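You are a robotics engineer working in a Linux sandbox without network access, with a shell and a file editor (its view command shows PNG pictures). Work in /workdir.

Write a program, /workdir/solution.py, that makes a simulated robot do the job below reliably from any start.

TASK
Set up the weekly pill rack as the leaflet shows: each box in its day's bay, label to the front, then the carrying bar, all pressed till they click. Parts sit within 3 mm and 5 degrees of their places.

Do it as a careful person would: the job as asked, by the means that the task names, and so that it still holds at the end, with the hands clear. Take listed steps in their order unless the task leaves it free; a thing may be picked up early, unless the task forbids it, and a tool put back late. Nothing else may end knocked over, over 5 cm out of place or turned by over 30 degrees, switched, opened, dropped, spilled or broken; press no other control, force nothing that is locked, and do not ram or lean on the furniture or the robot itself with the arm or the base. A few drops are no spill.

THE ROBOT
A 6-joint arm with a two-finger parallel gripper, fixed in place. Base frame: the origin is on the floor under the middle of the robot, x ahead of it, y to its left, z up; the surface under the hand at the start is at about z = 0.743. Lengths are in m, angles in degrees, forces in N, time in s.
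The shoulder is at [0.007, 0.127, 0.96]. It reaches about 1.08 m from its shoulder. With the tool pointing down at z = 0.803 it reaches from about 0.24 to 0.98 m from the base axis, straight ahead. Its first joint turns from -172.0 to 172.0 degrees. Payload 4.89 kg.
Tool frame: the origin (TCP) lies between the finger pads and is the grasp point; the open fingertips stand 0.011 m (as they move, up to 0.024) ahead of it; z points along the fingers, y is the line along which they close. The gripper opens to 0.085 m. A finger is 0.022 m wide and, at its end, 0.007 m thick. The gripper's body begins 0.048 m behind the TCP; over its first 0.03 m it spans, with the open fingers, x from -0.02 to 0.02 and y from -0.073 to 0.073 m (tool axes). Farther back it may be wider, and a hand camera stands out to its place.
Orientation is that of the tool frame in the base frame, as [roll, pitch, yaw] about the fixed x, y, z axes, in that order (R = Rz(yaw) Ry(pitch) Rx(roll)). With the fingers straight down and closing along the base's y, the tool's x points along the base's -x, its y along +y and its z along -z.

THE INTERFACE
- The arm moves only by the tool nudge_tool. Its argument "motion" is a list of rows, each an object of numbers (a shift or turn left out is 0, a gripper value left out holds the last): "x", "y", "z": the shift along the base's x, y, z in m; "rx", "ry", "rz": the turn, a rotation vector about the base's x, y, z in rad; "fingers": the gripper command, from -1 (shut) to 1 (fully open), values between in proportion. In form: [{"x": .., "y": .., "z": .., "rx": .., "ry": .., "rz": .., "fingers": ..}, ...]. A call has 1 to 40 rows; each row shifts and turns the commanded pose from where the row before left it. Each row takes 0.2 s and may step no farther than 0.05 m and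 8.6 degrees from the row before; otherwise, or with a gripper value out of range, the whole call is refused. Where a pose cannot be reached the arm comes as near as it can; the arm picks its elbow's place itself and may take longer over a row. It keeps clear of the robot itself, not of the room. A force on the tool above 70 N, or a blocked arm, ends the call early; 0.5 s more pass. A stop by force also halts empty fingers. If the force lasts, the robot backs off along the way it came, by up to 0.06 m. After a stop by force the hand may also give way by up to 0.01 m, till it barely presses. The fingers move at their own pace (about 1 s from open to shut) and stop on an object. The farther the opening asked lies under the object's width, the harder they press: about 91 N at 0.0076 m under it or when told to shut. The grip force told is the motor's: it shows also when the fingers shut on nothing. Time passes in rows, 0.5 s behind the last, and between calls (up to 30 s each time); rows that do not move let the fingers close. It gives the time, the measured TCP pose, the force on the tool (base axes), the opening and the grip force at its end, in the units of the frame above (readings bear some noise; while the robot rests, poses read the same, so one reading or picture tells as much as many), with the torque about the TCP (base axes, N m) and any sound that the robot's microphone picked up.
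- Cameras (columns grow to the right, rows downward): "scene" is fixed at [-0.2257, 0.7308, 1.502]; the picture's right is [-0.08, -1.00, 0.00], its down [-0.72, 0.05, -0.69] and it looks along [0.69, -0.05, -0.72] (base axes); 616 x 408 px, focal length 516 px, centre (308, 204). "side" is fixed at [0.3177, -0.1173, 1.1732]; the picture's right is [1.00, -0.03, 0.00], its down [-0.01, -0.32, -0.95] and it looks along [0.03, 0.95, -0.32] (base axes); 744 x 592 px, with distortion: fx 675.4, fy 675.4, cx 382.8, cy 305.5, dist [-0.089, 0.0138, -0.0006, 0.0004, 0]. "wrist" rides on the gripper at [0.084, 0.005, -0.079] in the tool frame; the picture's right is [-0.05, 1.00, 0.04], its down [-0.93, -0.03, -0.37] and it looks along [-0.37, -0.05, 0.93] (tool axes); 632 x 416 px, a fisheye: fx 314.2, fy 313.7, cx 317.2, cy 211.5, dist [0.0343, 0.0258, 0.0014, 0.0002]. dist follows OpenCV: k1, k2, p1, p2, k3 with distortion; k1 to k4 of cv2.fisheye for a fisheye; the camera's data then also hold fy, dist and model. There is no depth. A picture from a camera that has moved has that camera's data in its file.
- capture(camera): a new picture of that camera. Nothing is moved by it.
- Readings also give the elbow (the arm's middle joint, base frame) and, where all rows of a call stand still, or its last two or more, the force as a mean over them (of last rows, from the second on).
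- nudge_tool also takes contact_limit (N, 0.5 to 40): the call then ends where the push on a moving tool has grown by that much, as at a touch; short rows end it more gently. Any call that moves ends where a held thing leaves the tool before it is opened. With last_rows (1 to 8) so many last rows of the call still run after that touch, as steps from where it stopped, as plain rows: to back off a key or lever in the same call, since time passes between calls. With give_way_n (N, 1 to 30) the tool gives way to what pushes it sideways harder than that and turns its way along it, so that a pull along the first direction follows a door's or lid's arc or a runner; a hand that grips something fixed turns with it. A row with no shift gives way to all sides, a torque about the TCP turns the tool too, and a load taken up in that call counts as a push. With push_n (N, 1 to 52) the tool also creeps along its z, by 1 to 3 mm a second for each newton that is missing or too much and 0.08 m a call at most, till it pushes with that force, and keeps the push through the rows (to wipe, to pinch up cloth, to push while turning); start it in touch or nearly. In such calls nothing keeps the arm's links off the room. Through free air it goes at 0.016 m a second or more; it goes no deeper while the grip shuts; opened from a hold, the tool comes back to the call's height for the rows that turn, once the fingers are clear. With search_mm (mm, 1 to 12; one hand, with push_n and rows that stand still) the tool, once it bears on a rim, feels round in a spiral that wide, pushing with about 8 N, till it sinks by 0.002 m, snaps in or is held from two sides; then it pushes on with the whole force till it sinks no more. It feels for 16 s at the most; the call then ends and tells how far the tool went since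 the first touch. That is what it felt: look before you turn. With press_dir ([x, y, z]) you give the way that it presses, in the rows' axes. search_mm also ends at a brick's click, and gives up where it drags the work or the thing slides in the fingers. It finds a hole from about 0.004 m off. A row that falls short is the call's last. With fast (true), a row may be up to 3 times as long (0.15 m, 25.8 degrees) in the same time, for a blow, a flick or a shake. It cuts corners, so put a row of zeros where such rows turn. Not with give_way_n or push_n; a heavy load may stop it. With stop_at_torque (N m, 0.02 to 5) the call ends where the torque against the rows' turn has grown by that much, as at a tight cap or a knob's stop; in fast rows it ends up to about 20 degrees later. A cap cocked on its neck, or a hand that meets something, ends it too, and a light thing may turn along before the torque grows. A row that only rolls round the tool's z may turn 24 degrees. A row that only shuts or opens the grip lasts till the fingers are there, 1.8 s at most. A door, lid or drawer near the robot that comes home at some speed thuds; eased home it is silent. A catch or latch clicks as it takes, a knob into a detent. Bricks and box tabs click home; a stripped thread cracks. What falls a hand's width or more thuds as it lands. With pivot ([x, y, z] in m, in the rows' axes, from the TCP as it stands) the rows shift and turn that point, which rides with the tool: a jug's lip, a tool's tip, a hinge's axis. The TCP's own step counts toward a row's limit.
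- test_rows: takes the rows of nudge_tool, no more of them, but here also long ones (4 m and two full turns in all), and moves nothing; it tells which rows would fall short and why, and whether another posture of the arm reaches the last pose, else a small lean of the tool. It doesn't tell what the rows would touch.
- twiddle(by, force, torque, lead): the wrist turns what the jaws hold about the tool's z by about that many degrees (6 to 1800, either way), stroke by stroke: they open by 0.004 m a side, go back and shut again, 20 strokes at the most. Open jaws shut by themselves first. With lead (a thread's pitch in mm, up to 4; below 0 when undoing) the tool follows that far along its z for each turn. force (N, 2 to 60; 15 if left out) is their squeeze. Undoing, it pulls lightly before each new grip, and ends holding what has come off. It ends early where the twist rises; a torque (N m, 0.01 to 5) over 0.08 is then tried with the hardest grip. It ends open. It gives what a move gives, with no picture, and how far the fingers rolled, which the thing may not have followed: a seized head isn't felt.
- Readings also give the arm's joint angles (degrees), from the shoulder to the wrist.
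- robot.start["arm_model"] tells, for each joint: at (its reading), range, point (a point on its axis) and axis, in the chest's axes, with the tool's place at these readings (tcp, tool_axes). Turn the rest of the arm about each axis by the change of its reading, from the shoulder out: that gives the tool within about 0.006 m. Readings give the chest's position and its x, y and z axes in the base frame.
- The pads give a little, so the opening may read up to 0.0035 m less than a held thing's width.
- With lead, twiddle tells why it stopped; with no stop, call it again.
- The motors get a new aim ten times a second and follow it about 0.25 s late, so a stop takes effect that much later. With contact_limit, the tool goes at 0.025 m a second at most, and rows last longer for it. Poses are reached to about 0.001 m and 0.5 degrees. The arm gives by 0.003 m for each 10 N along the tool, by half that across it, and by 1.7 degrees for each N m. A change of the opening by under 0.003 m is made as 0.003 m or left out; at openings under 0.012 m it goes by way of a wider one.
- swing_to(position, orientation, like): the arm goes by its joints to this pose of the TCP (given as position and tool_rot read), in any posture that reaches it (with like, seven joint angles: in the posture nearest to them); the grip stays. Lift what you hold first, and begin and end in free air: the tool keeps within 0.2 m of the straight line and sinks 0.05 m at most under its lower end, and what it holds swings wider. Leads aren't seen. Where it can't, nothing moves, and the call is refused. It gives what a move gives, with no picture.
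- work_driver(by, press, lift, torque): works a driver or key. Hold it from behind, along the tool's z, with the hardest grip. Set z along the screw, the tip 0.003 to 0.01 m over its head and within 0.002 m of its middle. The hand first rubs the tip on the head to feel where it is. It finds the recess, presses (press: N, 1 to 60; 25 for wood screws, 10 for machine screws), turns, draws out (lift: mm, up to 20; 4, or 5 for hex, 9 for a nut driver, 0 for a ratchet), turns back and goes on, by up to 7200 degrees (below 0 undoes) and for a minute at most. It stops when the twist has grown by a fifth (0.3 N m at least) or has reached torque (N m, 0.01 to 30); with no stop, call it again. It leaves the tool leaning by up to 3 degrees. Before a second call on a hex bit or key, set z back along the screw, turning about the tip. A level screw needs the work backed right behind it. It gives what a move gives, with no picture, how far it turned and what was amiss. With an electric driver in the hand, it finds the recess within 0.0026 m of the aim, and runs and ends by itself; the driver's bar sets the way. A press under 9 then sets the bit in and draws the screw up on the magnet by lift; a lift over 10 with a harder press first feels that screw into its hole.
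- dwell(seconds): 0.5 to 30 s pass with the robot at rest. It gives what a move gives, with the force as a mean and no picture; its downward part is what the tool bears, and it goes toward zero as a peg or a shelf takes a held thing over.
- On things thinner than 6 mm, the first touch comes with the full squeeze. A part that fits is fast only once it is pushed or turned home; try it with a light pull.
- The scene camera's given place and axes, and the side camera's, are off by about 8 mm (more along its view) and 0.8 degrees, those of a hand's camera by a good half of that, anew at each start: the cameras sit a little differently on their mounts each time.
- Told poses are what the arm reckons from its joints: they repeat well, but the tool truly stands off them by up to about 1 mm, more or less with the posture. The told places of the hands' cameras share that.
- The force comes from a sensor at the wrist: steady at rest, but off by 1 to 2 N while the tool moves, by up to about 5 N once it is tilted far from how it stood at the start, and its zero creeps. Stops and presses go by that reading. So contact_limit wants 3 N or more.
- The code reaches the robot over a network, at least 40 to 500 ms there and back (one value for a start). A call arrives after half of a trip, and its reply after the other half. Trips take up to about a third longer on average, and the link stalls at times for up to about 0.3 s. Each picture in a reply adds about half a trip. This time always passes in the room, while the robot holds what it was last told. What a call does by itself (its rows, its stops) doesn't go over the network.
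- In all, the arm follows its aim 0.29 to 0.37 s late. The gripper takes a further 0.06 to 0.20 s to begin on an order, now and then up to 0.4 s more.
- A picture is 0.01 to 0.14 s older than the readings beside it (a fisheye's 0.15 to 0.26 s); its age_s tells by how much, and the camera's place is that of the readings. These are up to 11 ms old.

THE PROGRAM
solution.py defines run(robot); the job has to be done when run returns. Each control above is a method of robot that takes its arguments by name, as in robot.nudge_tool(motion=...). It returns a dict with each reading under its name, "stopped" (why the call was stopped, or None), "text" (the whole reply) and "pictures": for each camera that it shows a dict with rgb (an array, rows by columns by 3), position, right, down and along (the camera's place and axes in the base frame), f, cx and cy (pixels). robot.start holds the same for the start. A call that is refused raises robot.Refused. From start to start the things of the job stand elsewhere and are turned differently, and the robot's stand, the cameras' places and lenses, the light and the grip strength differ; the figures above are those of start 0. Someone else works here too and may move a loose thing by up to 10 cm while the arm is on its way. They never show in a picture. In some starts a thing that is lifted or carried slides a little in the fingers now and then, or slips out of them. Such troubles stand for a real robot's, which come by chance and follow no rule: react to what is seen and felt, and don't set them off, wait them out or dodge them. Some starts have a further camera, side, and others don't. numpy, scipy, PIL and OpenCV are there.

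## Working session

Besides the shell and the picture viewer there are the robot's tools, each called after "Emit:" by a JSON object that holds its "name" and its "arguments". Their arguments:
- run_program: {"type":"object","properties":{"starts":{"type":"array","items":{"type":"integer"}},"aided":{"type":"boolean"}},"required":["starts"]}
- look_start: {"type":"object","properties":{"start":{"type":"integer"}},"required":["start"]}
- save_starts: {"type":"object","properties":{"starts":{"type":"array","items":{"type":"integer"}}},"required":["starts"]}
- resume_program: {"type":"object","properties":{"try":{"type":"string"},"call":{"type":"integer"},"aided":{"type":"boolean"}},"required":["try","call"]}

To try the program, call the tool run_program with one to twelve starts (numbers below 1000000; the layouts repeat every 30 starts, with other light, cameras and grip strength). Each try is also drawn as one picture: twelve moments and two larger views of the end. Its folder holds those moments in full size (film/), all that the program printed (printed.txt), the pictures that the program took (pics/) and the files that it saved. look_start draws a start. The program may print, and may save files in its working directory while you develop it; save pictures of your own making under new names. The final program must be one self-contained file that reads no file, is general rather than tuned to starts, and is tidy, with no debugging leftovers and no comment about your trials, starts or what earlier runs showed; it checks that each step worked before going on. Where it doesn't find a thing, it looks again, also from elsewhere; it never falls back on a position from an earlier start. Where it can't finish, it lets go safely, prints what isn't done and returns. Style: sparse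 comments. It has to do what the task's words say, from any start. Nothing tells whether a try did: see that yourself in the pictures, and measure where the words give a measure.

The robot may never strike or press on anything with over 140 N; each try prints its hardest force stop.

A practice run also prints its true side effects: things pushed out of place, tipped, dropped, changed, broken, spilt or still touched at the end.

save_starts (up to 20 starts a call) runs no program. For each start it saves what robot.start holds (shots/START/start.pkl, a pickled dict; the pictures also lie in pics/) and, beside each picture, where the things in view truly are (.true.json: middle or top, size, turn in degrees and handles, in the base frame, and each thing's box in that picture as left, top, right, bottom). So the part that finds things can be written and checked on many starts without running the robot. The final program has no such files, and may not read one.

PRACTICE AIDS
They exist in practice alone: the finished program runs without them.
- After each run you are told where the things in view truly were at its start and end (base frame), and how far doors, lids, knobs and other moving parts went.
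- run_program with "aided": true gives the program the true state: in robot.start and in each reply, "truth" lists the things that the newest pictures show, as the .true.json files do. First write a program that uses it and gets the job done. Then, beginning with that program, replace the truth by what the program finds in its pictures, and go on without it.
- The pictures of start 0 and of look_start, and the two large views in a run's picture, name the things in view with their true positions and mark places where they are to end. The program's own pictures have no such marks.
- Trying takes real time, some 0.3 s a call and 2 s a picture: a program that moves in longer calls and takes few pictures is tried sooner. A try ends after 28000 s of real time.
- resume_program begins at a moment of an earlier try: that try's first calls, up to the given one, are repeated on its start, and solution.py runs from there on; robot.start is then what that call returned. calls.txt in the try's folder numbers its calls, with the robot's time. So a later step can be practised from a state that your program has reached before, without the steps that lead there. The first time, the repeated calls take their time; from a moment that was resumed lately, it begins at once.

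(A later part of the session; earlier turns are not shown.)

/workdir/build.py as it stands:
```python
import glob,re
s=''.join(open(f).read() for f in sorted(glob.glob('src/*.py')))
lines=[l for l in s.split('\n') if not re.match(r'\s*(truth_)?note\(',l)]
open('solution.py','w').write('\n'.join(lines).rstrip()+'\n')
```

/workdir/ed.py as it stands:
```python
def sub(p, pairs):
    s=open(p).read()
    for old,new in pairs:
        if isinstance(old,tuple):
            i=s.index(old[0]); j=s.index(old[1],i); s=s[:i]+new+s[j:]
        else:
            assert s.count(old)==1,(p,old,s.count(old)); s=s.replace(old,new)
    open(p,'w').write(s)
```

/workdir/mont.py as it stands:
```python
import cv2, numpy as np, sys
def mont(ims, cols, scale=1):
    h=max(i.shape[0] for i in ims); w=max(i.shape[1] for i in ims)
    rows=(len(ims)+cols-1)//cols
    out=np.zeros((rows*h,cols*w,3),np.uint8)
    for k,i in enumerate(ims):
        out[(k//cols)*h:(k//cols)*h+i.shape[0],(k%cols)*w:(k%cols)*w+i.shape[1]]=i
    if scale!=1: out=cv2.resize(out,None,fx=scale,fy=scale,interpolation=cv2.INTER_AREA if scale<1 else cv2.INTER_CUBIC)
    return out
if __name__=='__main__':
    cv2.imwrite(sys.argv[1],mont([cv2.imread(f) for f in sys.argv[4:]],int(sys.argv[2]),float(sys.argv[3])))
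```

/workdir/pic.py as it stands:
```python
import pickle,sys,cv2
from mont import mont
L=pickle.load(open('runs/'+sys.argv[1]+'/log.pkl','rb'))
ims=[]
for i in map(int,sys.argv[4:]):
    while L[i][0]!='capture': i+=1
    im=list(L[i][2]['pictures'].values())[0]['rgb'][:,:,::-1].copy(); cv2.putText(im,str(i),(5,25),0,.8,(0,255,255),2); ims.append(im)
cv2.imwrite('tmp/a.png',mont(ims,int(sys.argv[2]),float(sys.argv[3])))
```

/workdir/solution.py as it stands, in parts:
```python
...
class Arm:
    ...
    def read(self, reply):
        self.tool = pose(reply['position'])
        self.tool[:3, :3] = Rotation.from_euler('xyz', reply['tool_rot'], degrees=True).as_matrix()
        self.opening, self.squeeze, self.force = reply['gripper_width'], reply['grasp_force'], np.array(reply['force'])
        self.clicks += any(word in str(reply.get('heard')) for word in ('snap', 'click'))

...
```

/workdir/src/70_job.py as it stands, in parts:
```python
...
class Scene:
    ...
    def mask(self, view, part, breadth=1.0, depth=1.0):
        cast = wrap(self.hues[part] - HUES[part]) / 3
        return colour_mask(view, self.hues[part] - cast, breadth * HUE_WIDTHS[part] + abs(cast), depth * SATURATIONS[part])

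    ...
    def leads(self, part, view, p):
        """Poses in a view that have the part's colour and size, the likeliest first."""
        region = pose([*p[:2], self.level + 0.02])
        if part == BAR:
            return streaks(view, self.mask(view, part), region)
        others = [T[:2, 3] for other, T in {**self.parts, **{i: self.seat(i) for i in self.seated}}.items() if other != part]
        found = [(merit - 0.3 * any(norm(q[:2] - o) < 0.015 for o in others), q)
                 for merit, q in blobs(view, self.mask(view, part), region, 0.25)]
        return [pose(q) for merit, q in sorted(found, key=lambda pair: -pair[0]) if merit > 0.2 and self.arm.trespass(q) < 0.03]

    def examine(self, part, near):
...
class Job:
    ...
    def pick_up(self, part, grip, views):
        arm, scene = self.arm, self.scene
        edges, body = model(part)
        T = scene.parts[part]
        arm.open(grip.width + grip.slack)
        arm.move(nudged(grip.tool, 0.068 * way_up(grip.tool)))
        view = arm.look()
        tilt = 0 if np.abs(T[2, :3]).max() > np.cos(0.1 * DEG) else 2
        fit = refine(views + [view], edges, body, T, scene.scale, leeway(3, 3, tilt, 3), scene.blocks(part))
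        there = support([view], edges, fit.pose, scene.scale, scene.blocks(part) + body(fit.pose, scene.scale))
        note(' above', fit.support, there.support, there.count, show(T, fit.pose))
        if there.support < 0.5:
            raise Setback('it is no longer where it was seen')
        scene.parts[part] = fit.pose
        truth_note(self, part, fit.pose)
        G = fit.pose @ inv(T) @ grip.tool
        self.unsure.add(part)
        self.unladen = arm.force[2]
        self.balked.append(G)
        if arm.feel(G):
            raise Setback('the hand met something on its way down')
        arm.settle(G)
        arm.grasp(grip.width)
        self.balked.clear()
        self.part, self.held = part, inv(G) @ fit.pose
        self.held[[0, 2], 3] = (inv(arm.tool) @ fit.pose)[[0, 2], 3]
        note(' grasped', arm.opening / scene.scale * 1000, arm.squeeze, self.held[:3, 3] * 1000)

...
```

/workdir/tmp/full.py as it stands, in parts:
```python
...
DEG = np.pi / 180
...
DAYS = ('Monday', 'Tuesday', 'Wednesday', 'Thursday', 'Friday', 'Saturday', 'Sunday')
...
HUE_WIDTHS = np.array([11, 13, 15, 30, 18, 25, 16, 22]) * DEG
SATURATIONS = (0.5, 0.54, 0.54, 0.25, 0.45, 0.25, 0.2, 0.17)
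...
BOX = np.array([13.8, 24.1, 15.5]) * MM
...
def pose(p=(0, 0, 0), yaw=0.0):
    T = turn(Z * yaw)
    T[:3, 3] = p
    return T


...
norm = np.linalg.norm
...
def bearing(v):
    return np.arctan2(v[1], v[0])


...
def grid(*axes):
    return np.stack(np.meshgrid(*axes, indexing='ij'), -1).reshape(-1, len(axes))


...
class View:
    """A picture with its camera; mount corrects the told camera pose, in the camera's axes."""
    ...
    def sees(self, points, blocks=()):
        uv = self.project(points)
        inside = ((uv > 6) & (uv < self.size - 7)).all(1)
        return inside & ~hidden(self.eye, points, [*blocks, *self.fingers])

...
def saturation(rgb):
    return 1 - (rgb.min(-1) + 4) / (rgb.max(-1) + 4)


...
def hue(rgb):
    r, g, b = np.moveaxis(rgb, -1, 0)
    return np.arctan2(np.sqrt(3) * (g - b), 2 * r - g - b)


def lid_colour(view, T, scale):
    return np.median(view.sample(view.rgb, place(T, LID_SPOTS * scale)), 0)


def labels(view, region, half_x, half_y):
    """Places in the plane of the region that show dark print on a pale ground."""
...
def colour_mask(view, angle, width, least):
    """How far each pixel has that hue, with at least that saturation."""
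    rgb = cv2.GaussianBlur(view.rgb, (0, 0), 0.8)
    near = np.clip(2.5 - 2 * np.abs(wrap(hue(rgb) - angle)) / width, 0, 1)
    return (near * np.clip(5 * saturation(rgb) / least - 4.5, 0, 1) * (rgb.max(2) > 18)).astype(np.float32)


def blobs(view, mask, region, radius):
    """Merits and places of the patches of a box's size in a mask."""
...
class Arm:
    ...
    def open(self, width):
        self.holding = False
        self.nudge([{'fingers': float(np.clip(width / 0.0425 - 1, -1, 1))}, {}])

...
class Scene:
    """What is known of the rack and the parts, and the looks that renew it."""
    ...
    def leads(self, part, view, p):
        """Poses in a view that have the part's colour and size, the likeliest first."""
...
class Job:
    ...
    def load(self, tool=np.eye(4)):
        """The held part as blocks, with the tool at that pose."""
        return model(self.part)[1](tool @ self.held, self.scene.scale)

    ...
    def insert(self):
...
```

```bash
cd /workdir && cat src/*.py rec.py > tmp/full.py && cat > t_s4.py <<'E'
import sys,pickle
sys.path.insert(0,'tmp')
import full
from full import *
S=pickle.load(open('runs/024_start4/sights.pkl','rb'))
e=[e for e in S if e['i']==698][0]
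view=View(e['pic'],e['mount'],e['tool'],e['opening'],e['balance'])
t=[t for t in e['truth'] if t['name'][:3]=='sun'][0]
print(t, e['balance'], e['hues']/DEG, e['rack'][2,3])
T=pose(t['centre'],bearing(e['rack'][:3,0]))
c=lid_colour(view,T,e['scale']); print(c,c/e['balance'],hue(c)/DEG,saturation(c))
region=pose([*e['p'][:2],e['rack'][2,3]])
print(labels(view,region@pose(2*BOX[2]*e['scale']*Z),.2,.2)-t['centre'])
m=colour_mask(view,e['hues'][6],HUE_WIDTHS[6],SATURATIONS[6])
cv2.imwrite('tmp/a.png',np.hstack([view.rgb[:,:,::-1].clip(0,255),np.dstack([m]*3)*255]))
E
python t_s4.py
```

```text
{'name': 'sunday pill box', 'centre': [0.386, 0.449, 0.748], 'size': [0.03, 0.051, 0.032], 'yaw': 45.0, 'tilt': 0, 'foot_top_z': [0.731, 0.764]} [0.92 1.03 1.06] [  12.65   39.93   63.68  121.74 -138.62  -76.08  -24.14 -150.  ] 0.7402929596578787
[233.62 192.53 205.39] [254.69 186.28 193.54] -17.80289349491868 0.17292207
[[-0.05  0.19  0.02]
 [-0.03  0.17  0.02]
 [-0.01  0.15  0.02]
 [ 0.01 -0.01  0.02]
 [ 0.02  0.13  0.02]
 [ 0.02  0.17  0.02]
 [ 0.04  0.11  0.02]
 [ 0.05  0.1   0.02]
 [ 0.05 -0.2   0.02]
 [ 0.06  0.14  0.02]
 [ 0.07  0.07  0.02]
 [ 0.07  0.12  0.02]
 [ 0.08  0.14  0.02]
 [ 0.08  0.2   0.02]
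 [ 0.08  0.19  0.02]
 [ 0.1   0.05  0.02]
 [ 0.11  0.17  0.02]
 [ 0.11  0.1   0.02]
 [ 0.12  0.2   0.02]
 [ 0.12  0.02  0.02]
 [ 0.12  0.15  0.02]
 [ 0.14  0.01  0.02]
 [ 0.14  0.2   0.02]
 [ 0.15  0.13  0.02]
 [ 0.16  0.06  0.02]
 [ 0.16  0.11  0.02]
 [ 0.18  0.1   0.02]
 [ 0.18 -0.03  0.02]
 [ 0.18  0.2   0.02]
 [ 0.18  0.05  0.02]
 [ 0.2  -0.05  0.02]
 [ 0.2   0.08  0.02]][ WARN:0@0.377] global loadsave.cpp:1063 imwrite_ Unsupported depth image for selected encoder is fallbacked to CV_8U.
```

View /workdir/tmp/a.png

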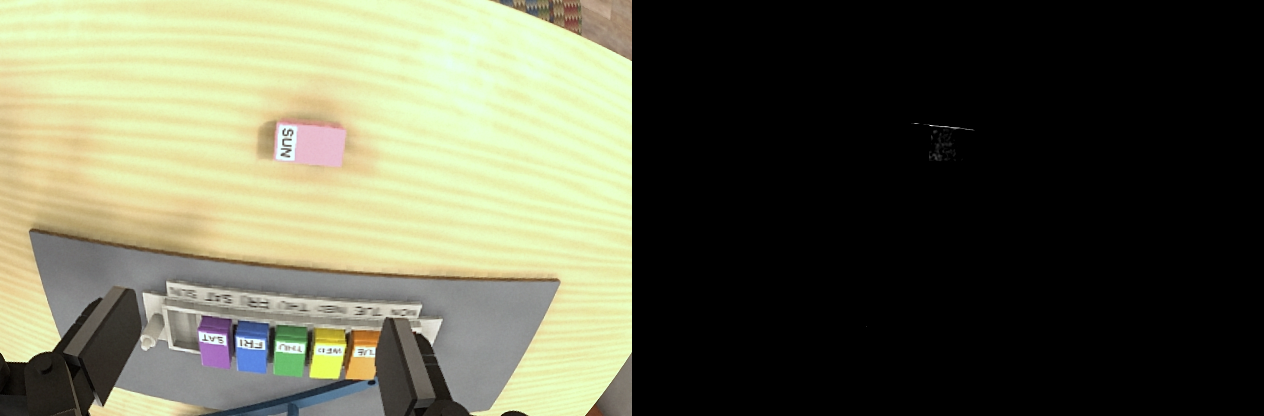

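```bash
cd /workdir && ls runs | tail -14; for r in runs/023_start*; do echo $r; done | head -1; cp runs/023_start15/solution.py tmp/fulld.py; R=(runs/023_start*); (python t_sight.py ${R[@]:0:4} & python t_sight.py ${R[@]:4:4}; wait)
```

```text
022_start29041
022_start30152
023_start1
023_start12
023_start15
023_start22
023_start24
023_start26
023_start4
023_start8
024_start15
024_start21
024_start4
024_start9
runs/023_start1
runs/023_start1 551 552 20
runs/023_start24 600 601 21
runs/023_start12 515 516 19
runs/023_start26 760 761 40
runs/023_start15 464 465 32
runs/023_start4 840 841 47
runs/023_start22 795 796 33
runs/023_start8 731 732 35
```

```bash
cd /workdir && cat > t_leads.py <<'E'
import sys,pickle,glob
sys.path.insert(0,'tmp')
import full
from full import *
from collections import Counter
S=[e for f in sorted(glob.glob('runs/*/sights.pkl')) for e in pickle.load(open(f,'rb'))]
class A:
    trespass=Arm.trespass
res=Counter(); extra=Counter()
for e in S:
    view=View(e['pic'],e['mount'],e['tool'],e['opening'],e['balance'])
    a=A(); a.area=e['rack']; s=Scene(a); s.rack,s.scale,s.hues,s.parts,s.seated=e['rack'],e['scale'],e['hues'],e['parts'],e['seated']
    for t in e['truth'] or []:
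        part=[i for i,d in enumerate(DAYS) if t['name'].startswith(d.lower())]
        if not part or part[0] in s.seated: continue
        part=part[0]; c=np.array(t['centre'])
        if norm(c[:2]-e['p'][:2])>.2 or not view.sees(c+grid(*[[-.015,.015]]*3)).all(): continue
        L=s.leads(part,view,e['p'])
        k=[i for i,T in enumerate(L) if norm(T[:2,3]-c[:2])<.04]
        res[part,k[0] if k else -1]+=1
        if not k or k[0]>1: print(e['run'][5:],e['i'],part,k,t['tilt'],end='; ')
print(); print(sorted(res.items()))
E
python t_leads.py
```

```text
023_start1 21 0 [] 0; 023_start4 19 6 [] 0; 023_start4 58 6 [] 0; 023_start4 75 6 [] 0; 023_start4 200 6 [] 0; 023_start4 619 6 [] 180; 024_start4 19 6 [] 0; 024_start4 178 6 [] 0; 024_start4 656 6 [] 0; 024_start4 698 6 [] 0; 
[((0, -1), 1), ((0, 0), 47), ((1, 0), 73), ((2, 0), 58), ((2, 1), 2), ((3, 0), 65), ((4, 0), 81), ((5, 0), 82), ((6, -1), 9), ((6, 0), 81)]
```

```bash
cd /workdir && python - <<'E'
from ed import sub
sub('src/70_job.py',[("""        found = [(merit - 0.3 * any(norm(q[:2] - o) < 0.015 for o in others), q)
                 for merit, q in blobs(view, self.mask(view, part), region, 0.25)]
        return [pose(q) for merit, q in sorted(found, key=lambda pair: -pair[0]) if merit > 0.2 and self.arm.trespass(q) < 0.03]
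""","""        places = []
        for breadth, depth in ((1, 1), (1.5, 0.6)):
            found = [(merit - 0.3 * any(norm(q[:2] - o) < 0.015 for o in others), q)
                     for merit, q in blobs(view, self.mask(view, part, breadth, depth), region, 0.25)]
            places += [q for merit, q in sorted(found, key=lambda pair: -pair[0])
                       if merit > 0.2 and self.arm.trespass(q) < 0.03 and all(norm(q - known) > 0.03 for known in places)]
        return [pose(q) for q in places]
""")])
E
cat src/*.py rec.py > tmp/full.py; python t_leads.py
cat > t_upr.py <<'E'
import sys,pickle,glob
from multiprocessing import Pool
sys.path.insert(0,'tmp')
import full
from full import *
from collections import Counter
S=[e for f in sorted(glob.glob('runs/*/sights.pkl')) for e in pickle.load(open(f,'rb'))]
res=Counter()
for e in S:
    view=View(e['pic'],e['mount'],e['tool'],e['opening'],e['balance'])
    for t in e['truth'] or []:
        part=[i for i,d in enumerate(DAYS) if t['name'].startswith(d.lower())]
        if not part or part[0] in e['seated'] or t['tilt']>3: continue
        part=part[0]; c=np.array(t['centre'])
        if norm(c[:2]-e['p'][:2])>e['radius']-.03 or not view.sees(c+grid(*[[-.02,.02]]*3)).all(): continue
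        dz=round((c[2]-BOX[2]*e['scale']-e['rack'][2,3])*1000/4)*4
        res[dz,part in e['found']]+=1
        if part not in e['found']: print(e['run'][5:],e['i'],part,dz,end='; ')
print(); print(sorted(res.items()))
E
python t_upr.py
```

```text
[((0, 0), 48), ((1, 0), 73), ((2, 0), 58), ((2, 1), 2), ((3, 0), 65), ((4, 0), 81), ((5, 0), 82), ((6, 0), 90)]
023_start12 95 0 -8; 023_start12 327 4 -8; 023_start12 402 5 -8; 023_start24 289 4 40; 023_start24 496 6 -8; 023_start26 335 2 -8; 023_start26 552 5 32; 023_start26 552 6 0; 023_start4 75 6 0; 023_start4 143 1 -8; 023_start4 701 6 -8; 023_start8 270 2 -8; 023_start8 639 6 -8; 024_start15 205 6 0; 024_start15 424 4 -8; 024_start21 94 0 -8; 024_start21 380 3 -8; 024_start21 508 5 40; 024_start4 91 0 -8; 024_start4 135 0 -8; 024_start4 698 6 -8; 024_start9 205 2 -8; 
[((-8, False), 16), ((-8, True), 56), ((0, False), 3), ((0, True), 246), ((32, False), 1), ((40, False), 2)]
```

```bash
cd /workdir && grep -B4 'no longer' runs/024_start15/notes.txt runs/024_start21/notes.txt | cut -d: -f2- | sed 's/.*notes.txt-//' | cut -c1-150
```

```text
[101]   day 3 [ 0.61 -0.01] 0.88
[107]  examined 0.72 173 [ -35.95 -132.1     5.41] [-1.  0.  0.]
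[107]  grip 2.13 48.01 13.0 [ 0.77  0.   -0.64] [-0.34  0.   -0.94]
[110]  above 0.59 0.37 38 [-0.57 -0.04 -0.35 -0.19 -0.    0.  ]
[110] SETBACK it is no longer where it was seen
[114]   rack view 0.96 273 [ 0.01 -0.06 -0.   -0.    0.   -0.02]
[122]  examined 0.71 171 [ -35.85 -131.99    5.49] [-1.  0.  0.]
[122]  grip 2.13 48.01 13.0 [ 0.77  0.   -0.64] [-0.34 -0.   -0.94]
[125]  above 0.55 0.26 27 [-0.69 -0.04 -0.43 -0.55  0.   -0.  ]
[125] SETBACK it is no longer where it was seen
--
[384]   day 5 [0.75 0.08] 0.92
[390]  examined 0.79 216 [53.83 77.71 17.7 ] [-0.9  -0.02  0.43]
[390]  grip 1.88 48.01 13.0 [ 0.42 -0.02 -0.91] [-0.34  0.   -0.94]
[393]  above 0.67 0.45 46 [-0.24  0.41 -0.1   0.27  0.41  1.16]
[393] SETBACK it is no longer where it was seen
--
[582]   day 6 [0.66 0.31] 0.71
[588]  examined 0.83 254 [   0.09 -198.74    7.8 ] [-0. -0.  1.]
[588]  grip 0.03 48.01 13.0 [ 0.  0. -1.] False
[591]  above 0.73 0.49 50 [ 0.12  0.04 -0.22  0.   -0.   -0.11]
[591] SETBACK it is no longer where it was seen
--
[597]   day 6 [0.58 0.29] 0.75
[603]  examined 0.77 237 [   0.46 -198.85    7.93] [ 0. -0.  1.]
[603]  grip 0.03 48.01 13.0 [ 0.  0. -1.] False
[606]  above 0.67 0.46 47 [ 0.17  0.1  -0.38  0.   -0.    0.39]
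[606] SETBACK it is no longer where it was seen
--
[87]  set aside -6.78
[100]  examined 0.75 230 [   0.71 -199.38    7.98] [-0. -0.  1.]
[100]  grip 0.0 47.68 13.0 [ 0.  0. -1.] False
[103]  above 0.66 0.37 38 [ 0.04 -0.09 -0.04 -0.    0.    0.09]
[103] SETBACK it is no longer where it was seen
```

```bash
cd /workdir && python pic.py 024_start15 2 0.8 110 125 393 591; grep -h ' above' runs/0{17,20,22,23,24}*/notes.txt | awk '{print $4}' | sort -n | head -50 | tr '\n' ' '
```

```text
0.02 0.05 0.26 0.33 0.37 0.37 0.39 0.4 0.4 0.44 0.45 0.45 0.45 0.46 0.46 0.46 0.48 0.49 0.5 0.52 0.53 0.54 0.54 0.56 0.56 0.56 0.56 0.56 0.57 0.57 0.57 0.58 0.59 0.59 0.59 0.59 0.6 0.6 0.6 0.6 0.61 0.61 0.61 0.61 0.61 0.61 0.61 0.62 0.62 0.62 grep: runs/017*/notes.txt: No such file or directory
```

View /workdir/tmp/a.png

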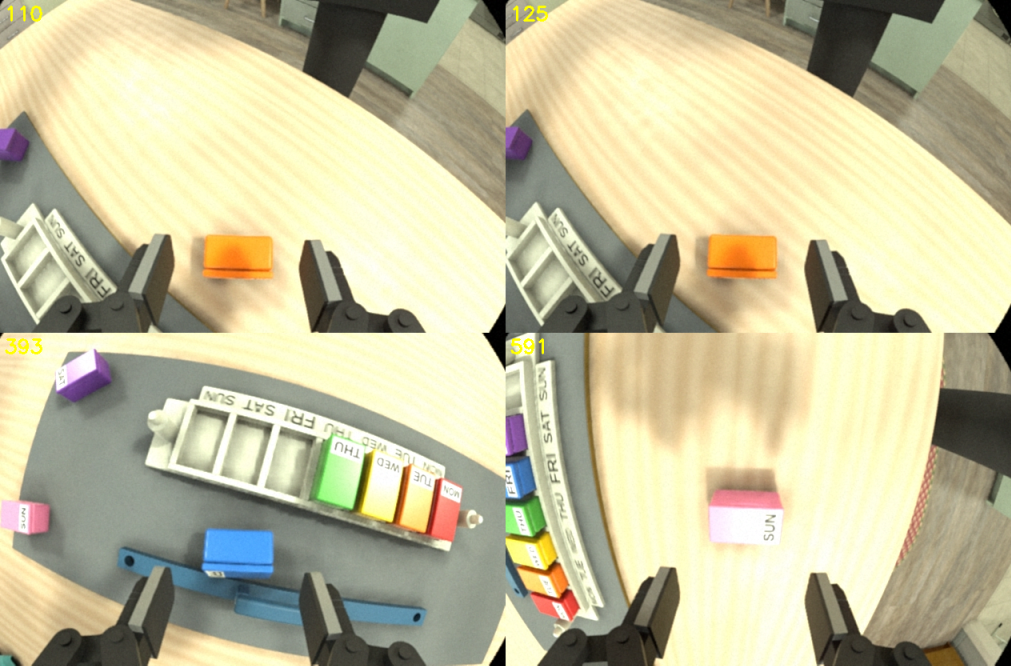

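```bash
cd /workdir && grep ' above' runs/0{20,22,23,24}*/notes.txt | awk '$4<0.56' | sed 's/runs.//; s/.notes.txt//' | cut -c1-110; sed -i 's/if there.support < 0.5:/if there.support < 0.36:/' src/70_job.py; python build.py; python -m pyflakes solution.py 2>&1 | head; grep -n 'note\|truth\|show(' solution.py; python - <<'E'
import ast,re
s=open('solution.py').read(); t=ast.parse(s)
names=set()
for n in ast.walk(t):
    if isinstance(n,(ast.FunctionDef,ast.ClassDef)): names.add(n.name)
for n in t.body:
    if isinstance(n,ast.Assign):
        for x in ast.walk(n.targets[0]):
            if isinstance(x,ast.Name): names.add(x.id)
print([n for n in names if len(re.findall(r'\b'+n+r'\b',s))<2])
for f in ast.walk(t):
    if isinstance(f,ast.FunctionDef):
        st={x.id for x in ast.walk(f) if isinstance(x,ast.Name) and isinstance(x.ctx,ast.Store)}|{a.arg for a in f.args.args}
        ld={x.id for x in ast.walk(f) if isinstance(x,ast.Name) and isinstance(x.ctx,ast.Load)}
        if st-ld-{'_','self'}: print(f.name,st-ld)
print(max(map(len,s.split('\n'))), s.count('\n'))
E
```

```text
020_start4029:[132]  above 0.39 0.02 2 [-0.03 -0.   -0.07  0.    0.   -0.01]
022_start27829:[139]  above 0.56 0.05 5 [ 0.01 -0.01  0.   -0.01  0.   -0.  ]
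022_start27829:[154]  above 0.69 0.52 53 [ 0.95 -0.14 -0.41  0.3   0.    0.  ]
023_start12:[472]  above 0.84 0.54 89 [ 0.04 -0.15 -0.17  0.    0.   -0.02]
023_start15:[155]  above 0.61 0.48 49 [-0.04 -0.   -0.02 -0.01  0.    0.  ]
023_start15:[170]  above 0.58 0.39 40 [ 0.07  0.01 -0.05 -0.08  0.   -0.  ]
023_start15:[185]  above 0.6 0.45 46 [-0.17 -0.16  0.04 -0.01  0.    0.  ]
023_start15:[200]  above 0.57 0.4 41 [-0.32 -0.03  0.05 -0.03  0.    0.  ]
023_start15:[215]  above 0.6 0.46 47 [-0.11 -0.09  0.01 -0.06  0.   -0.  ]
023_start15:[230]  above 0.59 0.4 41 [-0.13 -0.1   0.02 -0.03  0.    0.  ]
023_start15:[245]  above 0.61 0.44 45 [ 0.34 -0.01 -0.11 -0.07 -0.   -0.  ]
023_start15:[260]  above 0.58 0.45 46 [ 0.28 -0.1  -0.07 -0.06 -0.   -0.  ]
023_start15:[275]  above 0.61 0.5 51 [ 0.21  0.03 -0.1  -0.11  0.   -0.  ]
023_start15:[299]  above 0.52 0.33 34 [ 0.25 -0.01 -0.07 -0.11 -0.25 -0.06]
023_start15:[314]  above 0.53 0.46 47 [ 0.4   0.14 -0.1   0.03 -0.36  0.14]
023_start4:[605]  above 0.55 0.54 55 [-0.39 -0.28  0.05  0.22  0.    0.  ]
024_start15:[110]  above 0.59 0.37 38 [-0.57 -0.04 -0.35 -0.19 -0.    0.  ]
024_start15:[125]  above 0.55 0.26 27 [-0.69 -0.04 -0.43 -0.55  0.   -0.  ]
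024_start15:[393]  above 0.67 0.45 46 [-0.24  0.41 -0.1   0.27  0.41  1.16]
024_start15:[591]  above 0.73 0.49 50 [ 0.12  0.04 -0.22  0.   -0.   -0.11]
024_start15:[606]  above 0.67 0.46 47 [ 0.17  0.1  -0.38  0.   -0.    0.39]
024_start21:[103]  above 0.66 0.37 38 [ 0.04 -0.09 -0.04 -0.    0.    0.09]
024_start21:[577]  above 0.83 0.53 54 [-0.08  0.09 -0.2  -0.    0.   -0.01]
python3.13: No module named pyflakes
987:        """Looks at a place and notes the upright boxes around it."""
['run']
145 1387
```

Emit:
{"name": "run_program", "arguments": {"starts": [40020,41011,42032,43053,44074,45095,46116,47137,48158,49179,50200,51221]}}

```text
start 40020: the program ran to its end; ended at 696 s after 332 calls; force stops 0; side effects: none; picture: runs/025_start40020/film.png
truly, at the start (base frame, m): monday pill box middle [0.313, 0.891, 0.767], turned 117.0 degrees; tuesday pill box middle [0.17, 0.872, 0.767], turned -29.0 degrees; wednesday pill box middle [0.601, 0.621, 0.767], turned -50.0 degrees; thursday pill box middle [0.251, 0.937, 0.767], turned -112.0 degrees; friday pill box middle [0.218, 0.815, 0.767], turned 77.0 degrees; saturday pill box middle [0.635, 0.564, 0.767], turned -32.0 degrees; sunday pill box middle [0.596, 0.52, 0.767], turned -127.0 degrees; carrying bar middle [0.501, 0.769, 0.773], turned 141.0 degrees; weighted week rack middle [0.39, 0.674, 0.777], turned -41.0 degrees
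truly, at the end (base frame, m): monday pill box middle [0.319, 0.754, 0.774], turned -42.0 degrees; tuesday pill box middle [0.345, 0.73, 0.774], turned -41.0 degrees; wednesday pill box middle [0.371, 0.707, 0.774], turned -42.0 degrees; thursday pill box middle [0.397, 0.684, 0.774], turned -41.0 degrees; friday pill box middle [0.424, 0.661, 0.774], turned -41.0 degrees; saturday pill box middle [0.45, 0.638, 0.774], turned -41.0 degrees; sunday pill box middle [0.476, 0.615, 0.774], turned -42.0 degrees; carrying bar middle [0.397, 0.684, 0.814], turned 138.0 degrees; weighted week rack middle [0.391, 0.677, 0.777], turned -42.0 degrees; grey project board middle [0.428, 0.718, 0.747], turned -41.0 degrees; pill rack leaflet middle [0.567, 0.975, 0.875], turned -51.0 degrees
Thursday box: the fingers did not get hold of it
All seven boxes and the carrying bar have clicked home.

start 41011: the program ran to its end; ended at 581 s after 301 calls; force stops 0; side effects: none; picture: runs/025_start41011/film.png
truly, at the start (base frame, m): monday pill box middle [0.657, 0.482, 0.771], turned -149.0 degrees; tuesday pill box middle [0.663, 0.597, 0.771], turned -59.0 degrees; wednesday pill box middle [0.405, 0.856, 0.771], turned -37.0 degrees; thursday pill box middle [0.317, 0.768, 0.771], turned 125.0 degrees; friday pill box middle [0.282, 0.808, 0.771], turned 152.0 degrees; saturday pill box middle [0.344, 0.879, 0.771], turned -122.0 degrees; sunday pill box middle [0.72, 0.55, 0.771], turned -177.0 degrees; carrying bar middle [0.559, 0.745, 0.778], turned 136.0 degrees; weighted week rack middle [0.472, 0.653, 0.782], turned -44.0 degrees
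truly, at the end (base frame, m): monday pill box middle [0.4, 0.736, 0.779], turned -43.0 degrees; tuesday pill box middle [0.427, 0.711, 0.779], turned -44.0 degrees; wednesday pill box middle [0.453, 0.686, 0.779], turned -44.0 degrees; thursday pill box middle [0.479, 0.661, 0.779], turned -44.0 degrees; friday pill box middle [0.505, 0.636, 0.779], turned -43.0 degrees; saturday pill box middle [0.532, 0.611, 0.779], turned -43.0 degrees; sunday pill box middle [0.558, 0.586, 0.779], turned -44.0 degrees; carrying bar middle [0.479, 0.661, 0.821], turned 136.0 degrees; weighted week rack middle [0.473, 0.654, 0.782], turned -44.0 degrees; grey project board middle [0.509, 0.692, 0.751], turned -44.0 degrees; pill rack leaflet middle [0.709, 0.945, 0.88], turned -35.0 degrees
All seven boxes and the carrying bar have clicked home.

start 42032: the program ran to its end; ended at 687 s after 312 calls; force stops 0; side effects: none; picture: runs/025_start42032/film.png
truly, at the start (base frame, m): monday pill box middle [0.331, 0.734, 0.762], turned 2.0 degrees; tuesday pill box middle [0.413, 0.813, 0.762], turned -60.0 degrees; wednesday pill box middle [0.351, 0.674, 0.762], turned -46.0 degrees; thursday pill box middle [0.77, 0.465, 0.762], turned 110.0 degrees; friday pill box middle [0.665, 0.395, 0.762], turned 130.0 degrees; saturday pill box middle [0.435, 0.772, 0.762], turned 107.0 degrees; sunday pill box middle [0.724, 0.507, 0.762], turned -21.0 degrees; carrying bar middle [0.589, 0.647, 0.769], turned 136.0 degrees
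truly, at the end (base frame, m): monday pill box middle [0.434, 0.639, 0.77], turned -44.0 degrees; tuesday pill box middle [0.46, 0.615, 0.77], turned -44.0 degrees; wednesday pill box middle [0.485, 0.59, 0.77], turned -44.0 degrees; thursday pill box middle [0.51, 0.566, 0.77], turned -44.0 degrees; friday pill box middle [0.536, 0.541, 0.77], turned -44.0 degrees; saturday pill box middle [0.561, 0.517, 0.77], turned -44.0 degrees; sunday pill box middle [0.587, 0.492, 0.77], turned -44.0 degrees; carrying bar middle [0.51, 0.566, 0.811], turned 136.0 degrees; weighted week rack middle [0.504, 0.559, 0.773], turned -44.0 degrees; grey project board middle [0.54, 0.596, 0.742], turned -44.0 degrees; pill rack leaflet middle [0.671, 0.884, 0.871], turned -51.0 degrees
All seven boxes and the carrying bar have clicked home.

start 43053: the program ran to its end; ended at 723 s after 321 calls; force stops 0; side effects: none; picture: runs/025_start43053/film.png
truly, at the start (base frame, m): monday pill box middle [0.413, 0.785, 0.754], turned -13.0 degrees; tuesday pill box middle [0.671, 0.332, 0.754], turned -84.0 degrees; wednesday pill box middle [0.774, 0.38, 0.754], turned -36.0 degrees; thursday pill box middle [0.503, 0.749, 0.754], turned -82.0 degrees; friday pill box middle [0.395, 0.677, 0.754], turned 95.0 degrees; saturday pill box middle [0.724, 0.423, 0.754], turned -2.0 degrees; sunday pill box middle [0.32, 0.714, 0.754], turned -89.0 degrees; carrying bar middle [0.626, 0.594, 0.761], turned 137.0 degrees; weighted week rack middle [0.507, 0.519, 0.765], turned -51.0 degrees; grey project board middle [0.553, 0.555, 0.735], turned -51.0 degrees
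truly, at the end (base frame, m): monday pill box middle [0.45, 0.607, 0.762], turned -51.0 degrees; tuesday pill box middle [0.472, 0.58, 0.762], turned -52.0 degrees; wednesday pill box middle [0.494, 0.552, 0.762], turned -51.0 degrees; thursday pill box middle [0.516, 0.525, 0.762], turned -51.0 degrees; friday pill box middle [0.537, 0.498, 0.762], turned -51.0 degrees; saturday pill box middle [0.559, 0.47, 0.762], turned -51.0 degrees; sunday pill box middle [0.581, 0.443, 0.762], turned -51.0 degrees; carrying bar middle [0.516, 0.525, 0.802], turned 129.0 degrees; weighted week rack middle [0.509, 0.519, 0.765], turned -51.0 degrees; grey project board middle [0.554, 0.556, 0.735], turned -51.0 degrees; pill rack leaflet middle [0.75, 0.742, 0.864], turned -47.0 degrees
Monday box: the hand met something on its way down
All seven boxes and the carrying bar have clicked home.

start 44074: the program ran to its end; ended at 544 s after 282 calls; force stops 0; side effects: none; picture: runs/025_start44074/film.png
truly, at the start (base frame, m): monday pill box middle [0.678, 0.392, 0.756], turned 59.0 degrees; tuesday pill box middle [0.32, 0.764, 0.756], turned -151.0 degrees; wednesday pill box middle [0.413, 0.85, 0.756], turned -40.0 degrees; thursday pill box middle [0.805, 0.456, 0.756], turned 141.0 degrees; friday pill box middle [0.461, 0.785, 0.756], turned 111.0 degrees; saturday pill box middle [0.727, 0.524, 0.756], turned -79.0 degrees; sunday pill box middle [0.361, 0.72, 0.756], turned 142.0 degrees; carrying bar middle [0.638, 0.674, 0.763], turned -13.0 degrees
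truly, at the end (base frame, m): monday pill box middle [0.447, 0.67, 0.764], turned -45.0 degrees; tuesday pill box middle [0.473, 0.644, 0.764], turned -45.0 degrees; wednesday pill box middle [0.499, 0.618, 0.764], turned -45.0 degrees; thursday pill box middle [0.525, 0.593, 0.764], turned -45.0 degrees; friday pill box middle [0.551, 0.567, 0.764], turned -44.0 degrees; saturday pill box middle [0.576, 0.541, 0.764], turned -45.0 degrees; sunday pill box middle [0.602, 0.515, 0.764], turned -45.0 degrees; carrying bar middle [0.525, 0.593, 0.806], turned -45.0 degrees; weighted week rack middle [0.518, 0.586, 0.767], turned -45.0 degrees; grey project board middle [0.555, 0.623, 0.736], turned -45.0 degrees; pill rack leaflet middle [0.69, 0.931, 0.864], turned -35.0 degrees
All seven boxes and the carrying bar have clicked home.

start 45095: the program ran to its end; ended at 864 s after 372 calls; force stops 0; side effects: none; picture: runs/025_start45095/film.png
truly, at the start (base frame, m): monday pill box middle [0.384, 0.75, 0.758], turned 41.0 degrees; tuesday pill box middle [0.649, 0.294, 0.758], turned -58.0 degrees; wednesday pill box middle [0.727, 0.375, 0.758], turned -16.0 degrees; thursday pill box middle [0.344, 0.631, 0.758], turned 125.0 degrees; friday pill box middle [0.689, 0.434, 0.758], turned 136.0 degrees; saturday pill box middle [0.302, 0.675, 0.758], turned -138.0 degrees; sunday pill box middle [0.429, 0.694, 0.758], turned -39.0 degrees; carrying bar middle [0.572, 0.58, 0.764], turned 132.0 degrees
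truly, at the end (base frame, m): monday pill box middle [0.413, 0.585, 0.766], turned -47.0 degrees; tuesday pill box middle [0.438, 0.558, 0.766], turned -48.0 degrees; wednesday pill box middle [0.463, 0.53, 0.766], turned -48.0 degrees; thursday pill box middle [0.488, 0.503, 0.766], turned -48.0 degrees; friday pill box middle [0.513, 0.475, 0.766], turned -48.0 degrees; saturday pill box middle [0.537, 0.448, 0.766], turned -48.0 degrees; sunday pill box middle [0.562, 0.421, 0.766], turned -48.0 degrees; carrying bar middle [0.488, 0.503, 0.808], turned 132.0 degrees; weighted week rack middle [0.481, 0.496, 0.769], turned -48.0 degrees; grey project board middle [0.519, 0.531, 0.737], turned -48.0 degrees; pill rack leaflet middle [0.658, 0.816, 0.866], turned -44.0 degrees
Tuesday box: it slipped out of the fingers
Tuesday box: it slipped out of the fingers
Wednesday box: it slipped out of the fingers
All seven boxes and the carrying bar have clicked home.

start 46116: the program ran to its end; ended at 609 s after 301 calls; force stops 0; side effects: none; picture: runs/025_start46116/film.png
truly, at the start (base frame, m): monday pill box middle [0.346, 0.687, 0.771], turned 148.0 degrees; tuesday pill box middle [0.755, 0.342, 0.771], turned 115.0 degrees; wednesday pill box middle [0.355, 0.615, 0.771], turned 174.0 degrees; thursday pill box middle [0.473, 0.685, 0.771], turned -12.0 degrees; friday pill box middle [0.733, 0.396, 0.771], turned 83.0 degrees; saturday pill box middle [0.42, 0.727, 0.771], turned 53.0 degrees; sunday pill box middle [0.663, 0.271, 0.771], turned -21.0 degrees; carrying bar middle [0.607, 0.561, 0.778], turned 129.0 degrees; weighted week rack middle [0.512, 0.471, 0.782], turned -50.0 degrees; grey project board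 middle [0.555, 0.507, 0.752], turned -50.0 degrees
truly, at the end (base frame, m): monday pill box middle [0.452, 0.562, 0.779], turned -50.0 degrees; tuesday pill box middle [0.475, 0.535, 0.779], turned -50.0 degrees; wednesday pill box middle [0.498, 0.507, 0.779], turned -49.0 degrees; thursday pill box middle [0.521, 0.479, 0.779], turned -50.0 degrees; friday pill box middle [0.544, 0.452, 0.779], turned -50.0 degrees; saturday pill box middle [0.567, 0.424, 0.779], turned -50.0 degrees; sunday pill box middle [0.59, 0.397, 0.779], turned -50.0 degrees; carrying bar middle [0.521, 0.479, 0.82], turned 130.0 degrees; weighted week rack middle [0.514, 0.474, 0.782], turned -50.0 degrees; grey project board middle [0.555, 0.507, 0.752], turned -50.0 degrees; pill rack leaflet middle [0.758, 0.678, 0.881], turned -53.0 degrees
All seven boxes and the carrying bar have clicked home.

start 47137: the program ran to its end; ended at 620 s after 297 calls; force stops 0; side effects: none; picture: runs/025_start47137/film.png
truly, at the start (base frame, m): monday pill box middle [0.649, 0.582, 0.764], turned -8.0 degrees; tuesday pill box middle [0.615, 0.46, 0.764], turned 176.0 degrees; wednesday pill box middle [0.208, 0.81, 0.764], turned 123.0 degrees; thursday pill box middle [0.247, 0.771, 0.764], turned 124.0 degrees; friday pill box middle [0.702, 0.558, 0.764], turned -154.0 degrees; saturday pill box middle [0.261, 0.881, 0.764], turned -42.0 degrees; sunday pill box middle [0.333, 0.87, 0.764], turned -76.0 degrees; carrying bar middle [0.488, 0.719, 0.77], turned 140.0 degrees
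truly, at the end (base frame, m): monday pill box middle [0.334, 0.709, 0.772], turned -40.0 degrees; tuesday pill box middle [0.362, 0.685, 0.772], turned -40.0 degrees; wednesday pill box middle [0.389, 0.662, 0.772], turned -40.0 degrees; thursday pill box middle [0.417, 0.639, 0.772], turned -40.0 degrees; friday pill box middle [0.444, 0.616, 0.772], turned -40.0 degrees; saturday pill box middle [0.472, 0.593, 0.772], turned -40.0 degrees; sunday pill box middle [0.5, 0.569, 0.772], turned -40.0 degrees; carrying bar middle [0.417, 0.639, 0.813], turned 140.0 degrees; weighted week rack middle [0.411, 0.632, 0.775], turned -40.0 degrees; grey project board middle [0.447, 0.675, 0.744], turned -40.0 degrees; pill rack leaflet middle [0.564, 0.939, 0.873], turned -35.0 degrees
All seven boxes and the carrying bar have clicked home.

start 48158: the program ran to its end; ended at 605 s after 316 calls; force stops 0; side effects: none; picture: runs/025_start48158/film.png
truly, at the start (base frame, m): monday pill box middle [0.331, 0.799, 0.765], turned 88.0 degrees; tuesday pill box middle [0.435, 0.82, 0.765], turned 140.0 degrees; wednesday pill box middle [0.731, 0.506, 0.765], turned 160.0 degrees; thursday pill box middle [0.348, 0.743, 0.765], turned 117.0 degrees; friday pill box middle [0.674, 0.444, 0.765], turned -56.0 degrees; saturday pill box middle [0.683, 0.548, 0.765], turned -62.0 degrees; sunday pill box middle [0.415, 0.884, 0.765], turned 68.0 degrees; carrying bar middle [0.59, 0.703, 0.771], turned 132.0 degrees
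truly, at the end (base frame, m): monday pill box middle [0.43, 0.705, 0.773], turned -48.0 degrees; tuesday pill box middle [0.454, 0.679, 0.773], turned -48.0 degrees; wednesday pill box middle [0.479, 0.652, 0.773], turned -48.0 degrees; thursday pill box middle [0.503, 0.625, 0.773], turned -48.0 degrees; friday pill box middle [0.527, 0.598, 0.773], turned -48.0 degrees; saturday pill box middle [0.551, 0.571, 0.773], turned -48.0 degrees; sunday pill box middle [0.575, 0.545, 0.773], turned -48.0 degrees; carrying bar middle [0.503, 0.625, 0.814], turned 132.0 degrees; weighted week rack middle [0.496, 0.619, 0.776], turned -48.0 degrees; grey project board middle [0.535, 0.654, 0.745], turned -48.0 degrees; pill rack leaflet middle [0.725, 0.863, 0.873], turned -52.0 degrees
Sunday box: it slipped out of the fingers
All seven boxes and the carrying bar have clicked home.

start 49179: the program ran to its end; ended at 588 s after 304 calls; force stops 0; side effects: none; picture: runs/025_start49179/film.png
truly, at the start (base frame, m): monday pill box middle [0.382, 0.723, 0.769], turned -57.0 degrees; tuesday pill box middle [0.518, 0.764, 0.769], turned -105.0 degrees; wednesday pill box middle [0.763, 0.46, 0.769], turned 118.0 degrees; thursday pill box middle [0.832, 0.443, 0.769], turned -152.0 degrees; friday pill box middle [0.729, 0.336, 0.769], turned -113.0 degrees; saturday pill box middle [0.479, 0.824, 0.769], turned -19.0 degrees; sunday pill box middle [0.426, 0.667, 0.769], turned -129.0 degrees; carrying bar middle [0.672, 0.613, 0.775], turned 128.0 degrees
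truly, at the end (base frame, m): monday pill box middle [0.501, 0.616, 0.777], turned -49.0 degrees; tuesday pill box middle [0.524, 0.589, 0.777], turned -49.0 degrees; wednesday pill box middle [0.548, 0.563, 0.777], turned -49.0 degrees; thursday pill box middle [0.571, 0.536, 0.777], turned -50.0 degrees; friday pill box middle [0.594, 0.51, 0.777], turned -50.0 degrees; saturday pill box middle [0.617, 0.483, 0.777], turned -49.0 degrees; sunday pill box middle [0.64, 0.456, 0.777], turned -49.0 degrees; carrying bar middle [0.571, 0.536, 0.817], turned 131.0 degrees; weighted week rack middle [0.564, 0.53, 0.78], turned -49.0 degrees; grey project board middle [0.609, 0.57, 0.749], turned -49.0 degrees; pill rack leaflet middle [0.792, 0.794, 0.878], turned -56.0 degrees
All seven boxes and the carrying bar have clicked home.

start 50200: the program ran to its end; ended at 511 s after 274 calls; force stops 0; side effects: none; picture: runs/025_start50200/film.png
truly, at the start (base frame, m): monday pill box middle [0.427, 0.752, 0.766], turned 162.0 degrees; tuesday pill box middle [0.714, 0.414, 0.766], turned -27.0 degrees; wednesday pill box middle [0.773, 0.386, 0.766], turned -77.0 degrees; thursday pill box middle [0.661, 0.304, 0.766], turned -119.0 degrees; friday pill box middle [0.358, 0.732, 0.766], turned -176.0 degrees; saturday pill box middle [0.493, 0.742, 0.766], turned 63.0 degrees; sunday pill box middle [0.378, 0.648, 0.766], turned -132.0 degrees; carrying bar middle [0.621, 0.611, 0.772], turned 124.0 degrees; weighted week rack middle [0.517, 0.506, 0.776], turned -51.0 degrees
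truly, at the end (base frame, m): monday pill box middle [0.458, 0.592, 0.773], turned -51.0 degrees; tuesday pill box middle [0.48, 0.565, 0.773], turned -51.0 degrees; wednesday pill box middle [0.502, 0.539, 0.773], turned -50.0 degrees; thursday pill box middle [0.524, 0.512, 0.773], turned -51.0 degrees; friday pill box middle [0.546, 0.485, 0.773], turned -51.0 degrees; saturday pill box middle [0.568, 0.458, 0.773], turned -51.0 degrees; sunday pill box middle [0.59, 0.432, 0.773], turned -51.0 degrees; carrying bar middle [0.524, 0.512, 0.813], turned 129.0 degrees; weighted week rack middle [0.517, 0.506, 0.776], turned -51.0 degrees; grey project board middle [0.56, 0.542, 0.746], turned -51.0 degrees; pill rack leaflet middle [0.719, 0.778, 0.875], turned -47.0 degrees
All seven boxes and the carrying bar have clicked home.

start 51221: the program ran to its end; ended at 517 s after 276 calls; force stops 0; side effects: none; picture: runs/025_start51221/film.png
truly, at the start (base frame, m): monday pill box middle [0.773, 0.38, 0.762], turned 141.0 degrees; tuesday pill box middle [0.433, 0.76, 0.762], turned 34.0 degrees; wednesday pill box middle [0.341, 0.684, 0.762], turned 45.0 degrees; thursday pill box middle [0.487, 0.708, 0.762], turned -43.0 degrees; friday pill box middle [0.398, 0.646, 0.762], turned 120.0 degrees; saturday pill box middle [0.74, 0.439, 0.762], turned -41.0 degrees; sunday pill box middle [0.684, 0.315, 0.762], turned -19.0 degrees; carrying bar middle [0.608, 0.587, 0.768], turned 129.0 degrees; weighted week rack middle [0.517, 0.505, 0.772], turned -48.0 degrees
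truly, at the end (base frame, m): monday pill box middle [0.456, 0.589, 0.77], turned -48.0 degrees; tuesday pill box middle [0.479, 0.563, 0.77], turned -48.0 degrees; wednesday pill box middle [0.502, 0.538, 0.77], turned -49.0 degrees; thursday pill box middle [0.525, 0.512, 0.77], turned -48.0 degrees; friday pill box middle [0.548, 0.487, 0.77], turned -48.0 degrees; saturday pill box middle [0.57, 0.461, 0.77], turned -48.0 degrees; sunday pill box middle [0.593, 0.436, 0.77], turned -49.0 degrees; carrying bar middle [0.525, 0.512, 0.809], turned 132.0 degrees; weighted week rack middle [0.518, 0.506, 0.772], turned -48.0 degrees; grey project board middle [0.561, 0.545, 0.743], turned -48.0 degrees; pill rack leaflet middle [0.79, 0.757, 0.872], turned -31.0 degrees
All seven boxes and the carrying bar have clicked home.
```

```bash
cd /workdir && ls runs/025_start43053 runs/025_start43053/pics | head -30; cat > tmp/ends.py <<'E'
import numpy as np
D={40020:([.319,.754,.345,.73,.371,.707,.397,.684,.424,.661,.45,.638,.476,.615,.397,.684],[.391,.677],[.774,.814,.777]),
41011:([.4,.736,.427,.711,.453,.686,.479,.661,.505,.636,.532,.611,.558,.586,.479,.661],[.473,.654],[.779,.821,.782]),
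42032:([.434,.639,.46,.615,.485,.59,.51,.566,.536,.541,.561,.517,.587,.492,.51,.566],[.504,.559],[.77,.811,.773]),
43053:([.45,.607,.472,.58,.494,.552,.516,.525,.537,.498,.559,.47,.581,.443,.516,.525],[.509,.519],[.762,.802,.765]),
44074:([.447,.67,.473,.644,.499,.618,.525,.593,.551,.567,.576,.541,.602,.515,.525,.593],[.518,.586],[.764,.806,.767]),
45095:([.413,.585,.438,.558,.463,.53,.488,.503,.513,.475,.537,.448,.562,.421,.488,.503],[.481,.496],[.766,.808,.769]),
46116:([.452,.562,.475,.535,.498,.507,.521,.479,.544,.452,.567,.424,.59,.397,.521,.479],[.514,.474],[.779,.82,.782]),
47137:([.334,.709,.362,.685,.389,.662,.417,.639,.444,.616,.472,.593,.5,.569,.417,.639],[.411,.632],[.772,.813,.775]),
48158:([.43,.705,.454,.679,.479,.652,.503,.625,.527,.598,.551,.571,.575,.545,.503,.625],[.496,.619],[.773,.814,.776]),
49179:([.501,.616,.524,.589,.548,.563,.571,.536,.594,.51,.617,.483,.64,.456,.571,.536],[.564,.53],[.777,.817,.78]),
50200:([.458,.592,.48,.565,.502,.539,.524,.512,.546,.485,.568,.458,.59,.432,.524,.512],[.517,.506],[.773,.813,.776]),
51221:([.456,.589,.479,.563,.502,.538,.525,.512,.548,.487,.57,.461,.593,.436,.525,.512],[.518,.506],[.77,.809,.772])}
for k,(p,r,z) in D.items():
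    p=np.array(p).reshape(8,2); u=(p[6]-p[0])/6; s=np.linalg.norm(u)/.035; n=np.array([-u[1],u[0]])/np.linalg.norm(u)
    want=r+n*.0091*s+np.outer([-3,-2,-1,0,1,2,3,0],u)
    print(k,'max xy off %.1f mm'%(np.linalg.norm(p-want,axis=1).max()*1000),'box z %.1f bar z %.1f'%((z[0]-z[2])/s*1000,(z[1]-z[2])/s*1000))
E
python tmp/ends.py; grep -n -i 'contact\|touch\|stopp' runs/025_start43053/calls.txt | head -5; sed -n 26,42p runs/025_start43053/calls.txt | cut -c1-200
```

```text
runs/025_start43053:
calls.txt
film
film.png
pics
printed.txt
solution.py

runs/025_start43053/pics:
000_scene.json
000_scene.png
000_side.json
000_side.png
000_wrist.json
000_wrist.png
002_wrist.json
002_wrist.png
005_wrist.json
005_wrist.png
007_wrist.json
007_wrist.png
010_wrist.json
010_wrist.png
012_wrist.json
012_wrist.png
016_wrist.json
016_wrist.png
019_wrist.json
019_wrist.png
021_wrist.json
40020 max xy off 0.9 mm box z -3.0 bar z 37.1
41011 max xy off 0.8 mm box z -2.9 bar z 37.6
42032 max xy off 0.7 mm box z -3.0 bar z 37.6
43053 max xy off 1.1 mm box z -3.0 bar z 37.0
44074 max xy off 0.6 mm box z -2.9 bar z 37.4
45095 max xy off 1.0 mm box z -2.8 bar z 37.0
46116 max xy off 1.0 mm box z -2.9 bar z 37.1
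47137 max xy off 0.9 mm box z -2.9 bar z 36.7
48158 max xy off 1.0 mm box z -2.9 bar z 37.0
49179 max xy off 0.7 mm box z -3.0 bar z 36.7
50200 max xy off 0.6 mm box z -3.0 bar z 37.5
51221 max xy off 0.8 mm box z -2.0 bar z 37.8
26 57.0 s nudge_tool
27 57.3 s capture
28 63.6 s nudge_tool
29 63.9 s capture
30 66.2 s nudge_tool
31 69.3 s nudge_tool
32 69.6 s capture
33 74.1 s nudge_tool
34 77.0 s nudge_tool
35 78.9 s nudge_tool
36 82.0 s nudge_tool
37 82.3 s capture
38 85.7 s nudge_tool
39 86.1 s capture
40 90.6 s nudge_tool
41 90.9 s capture
42 94.5 s nudge_tool
```

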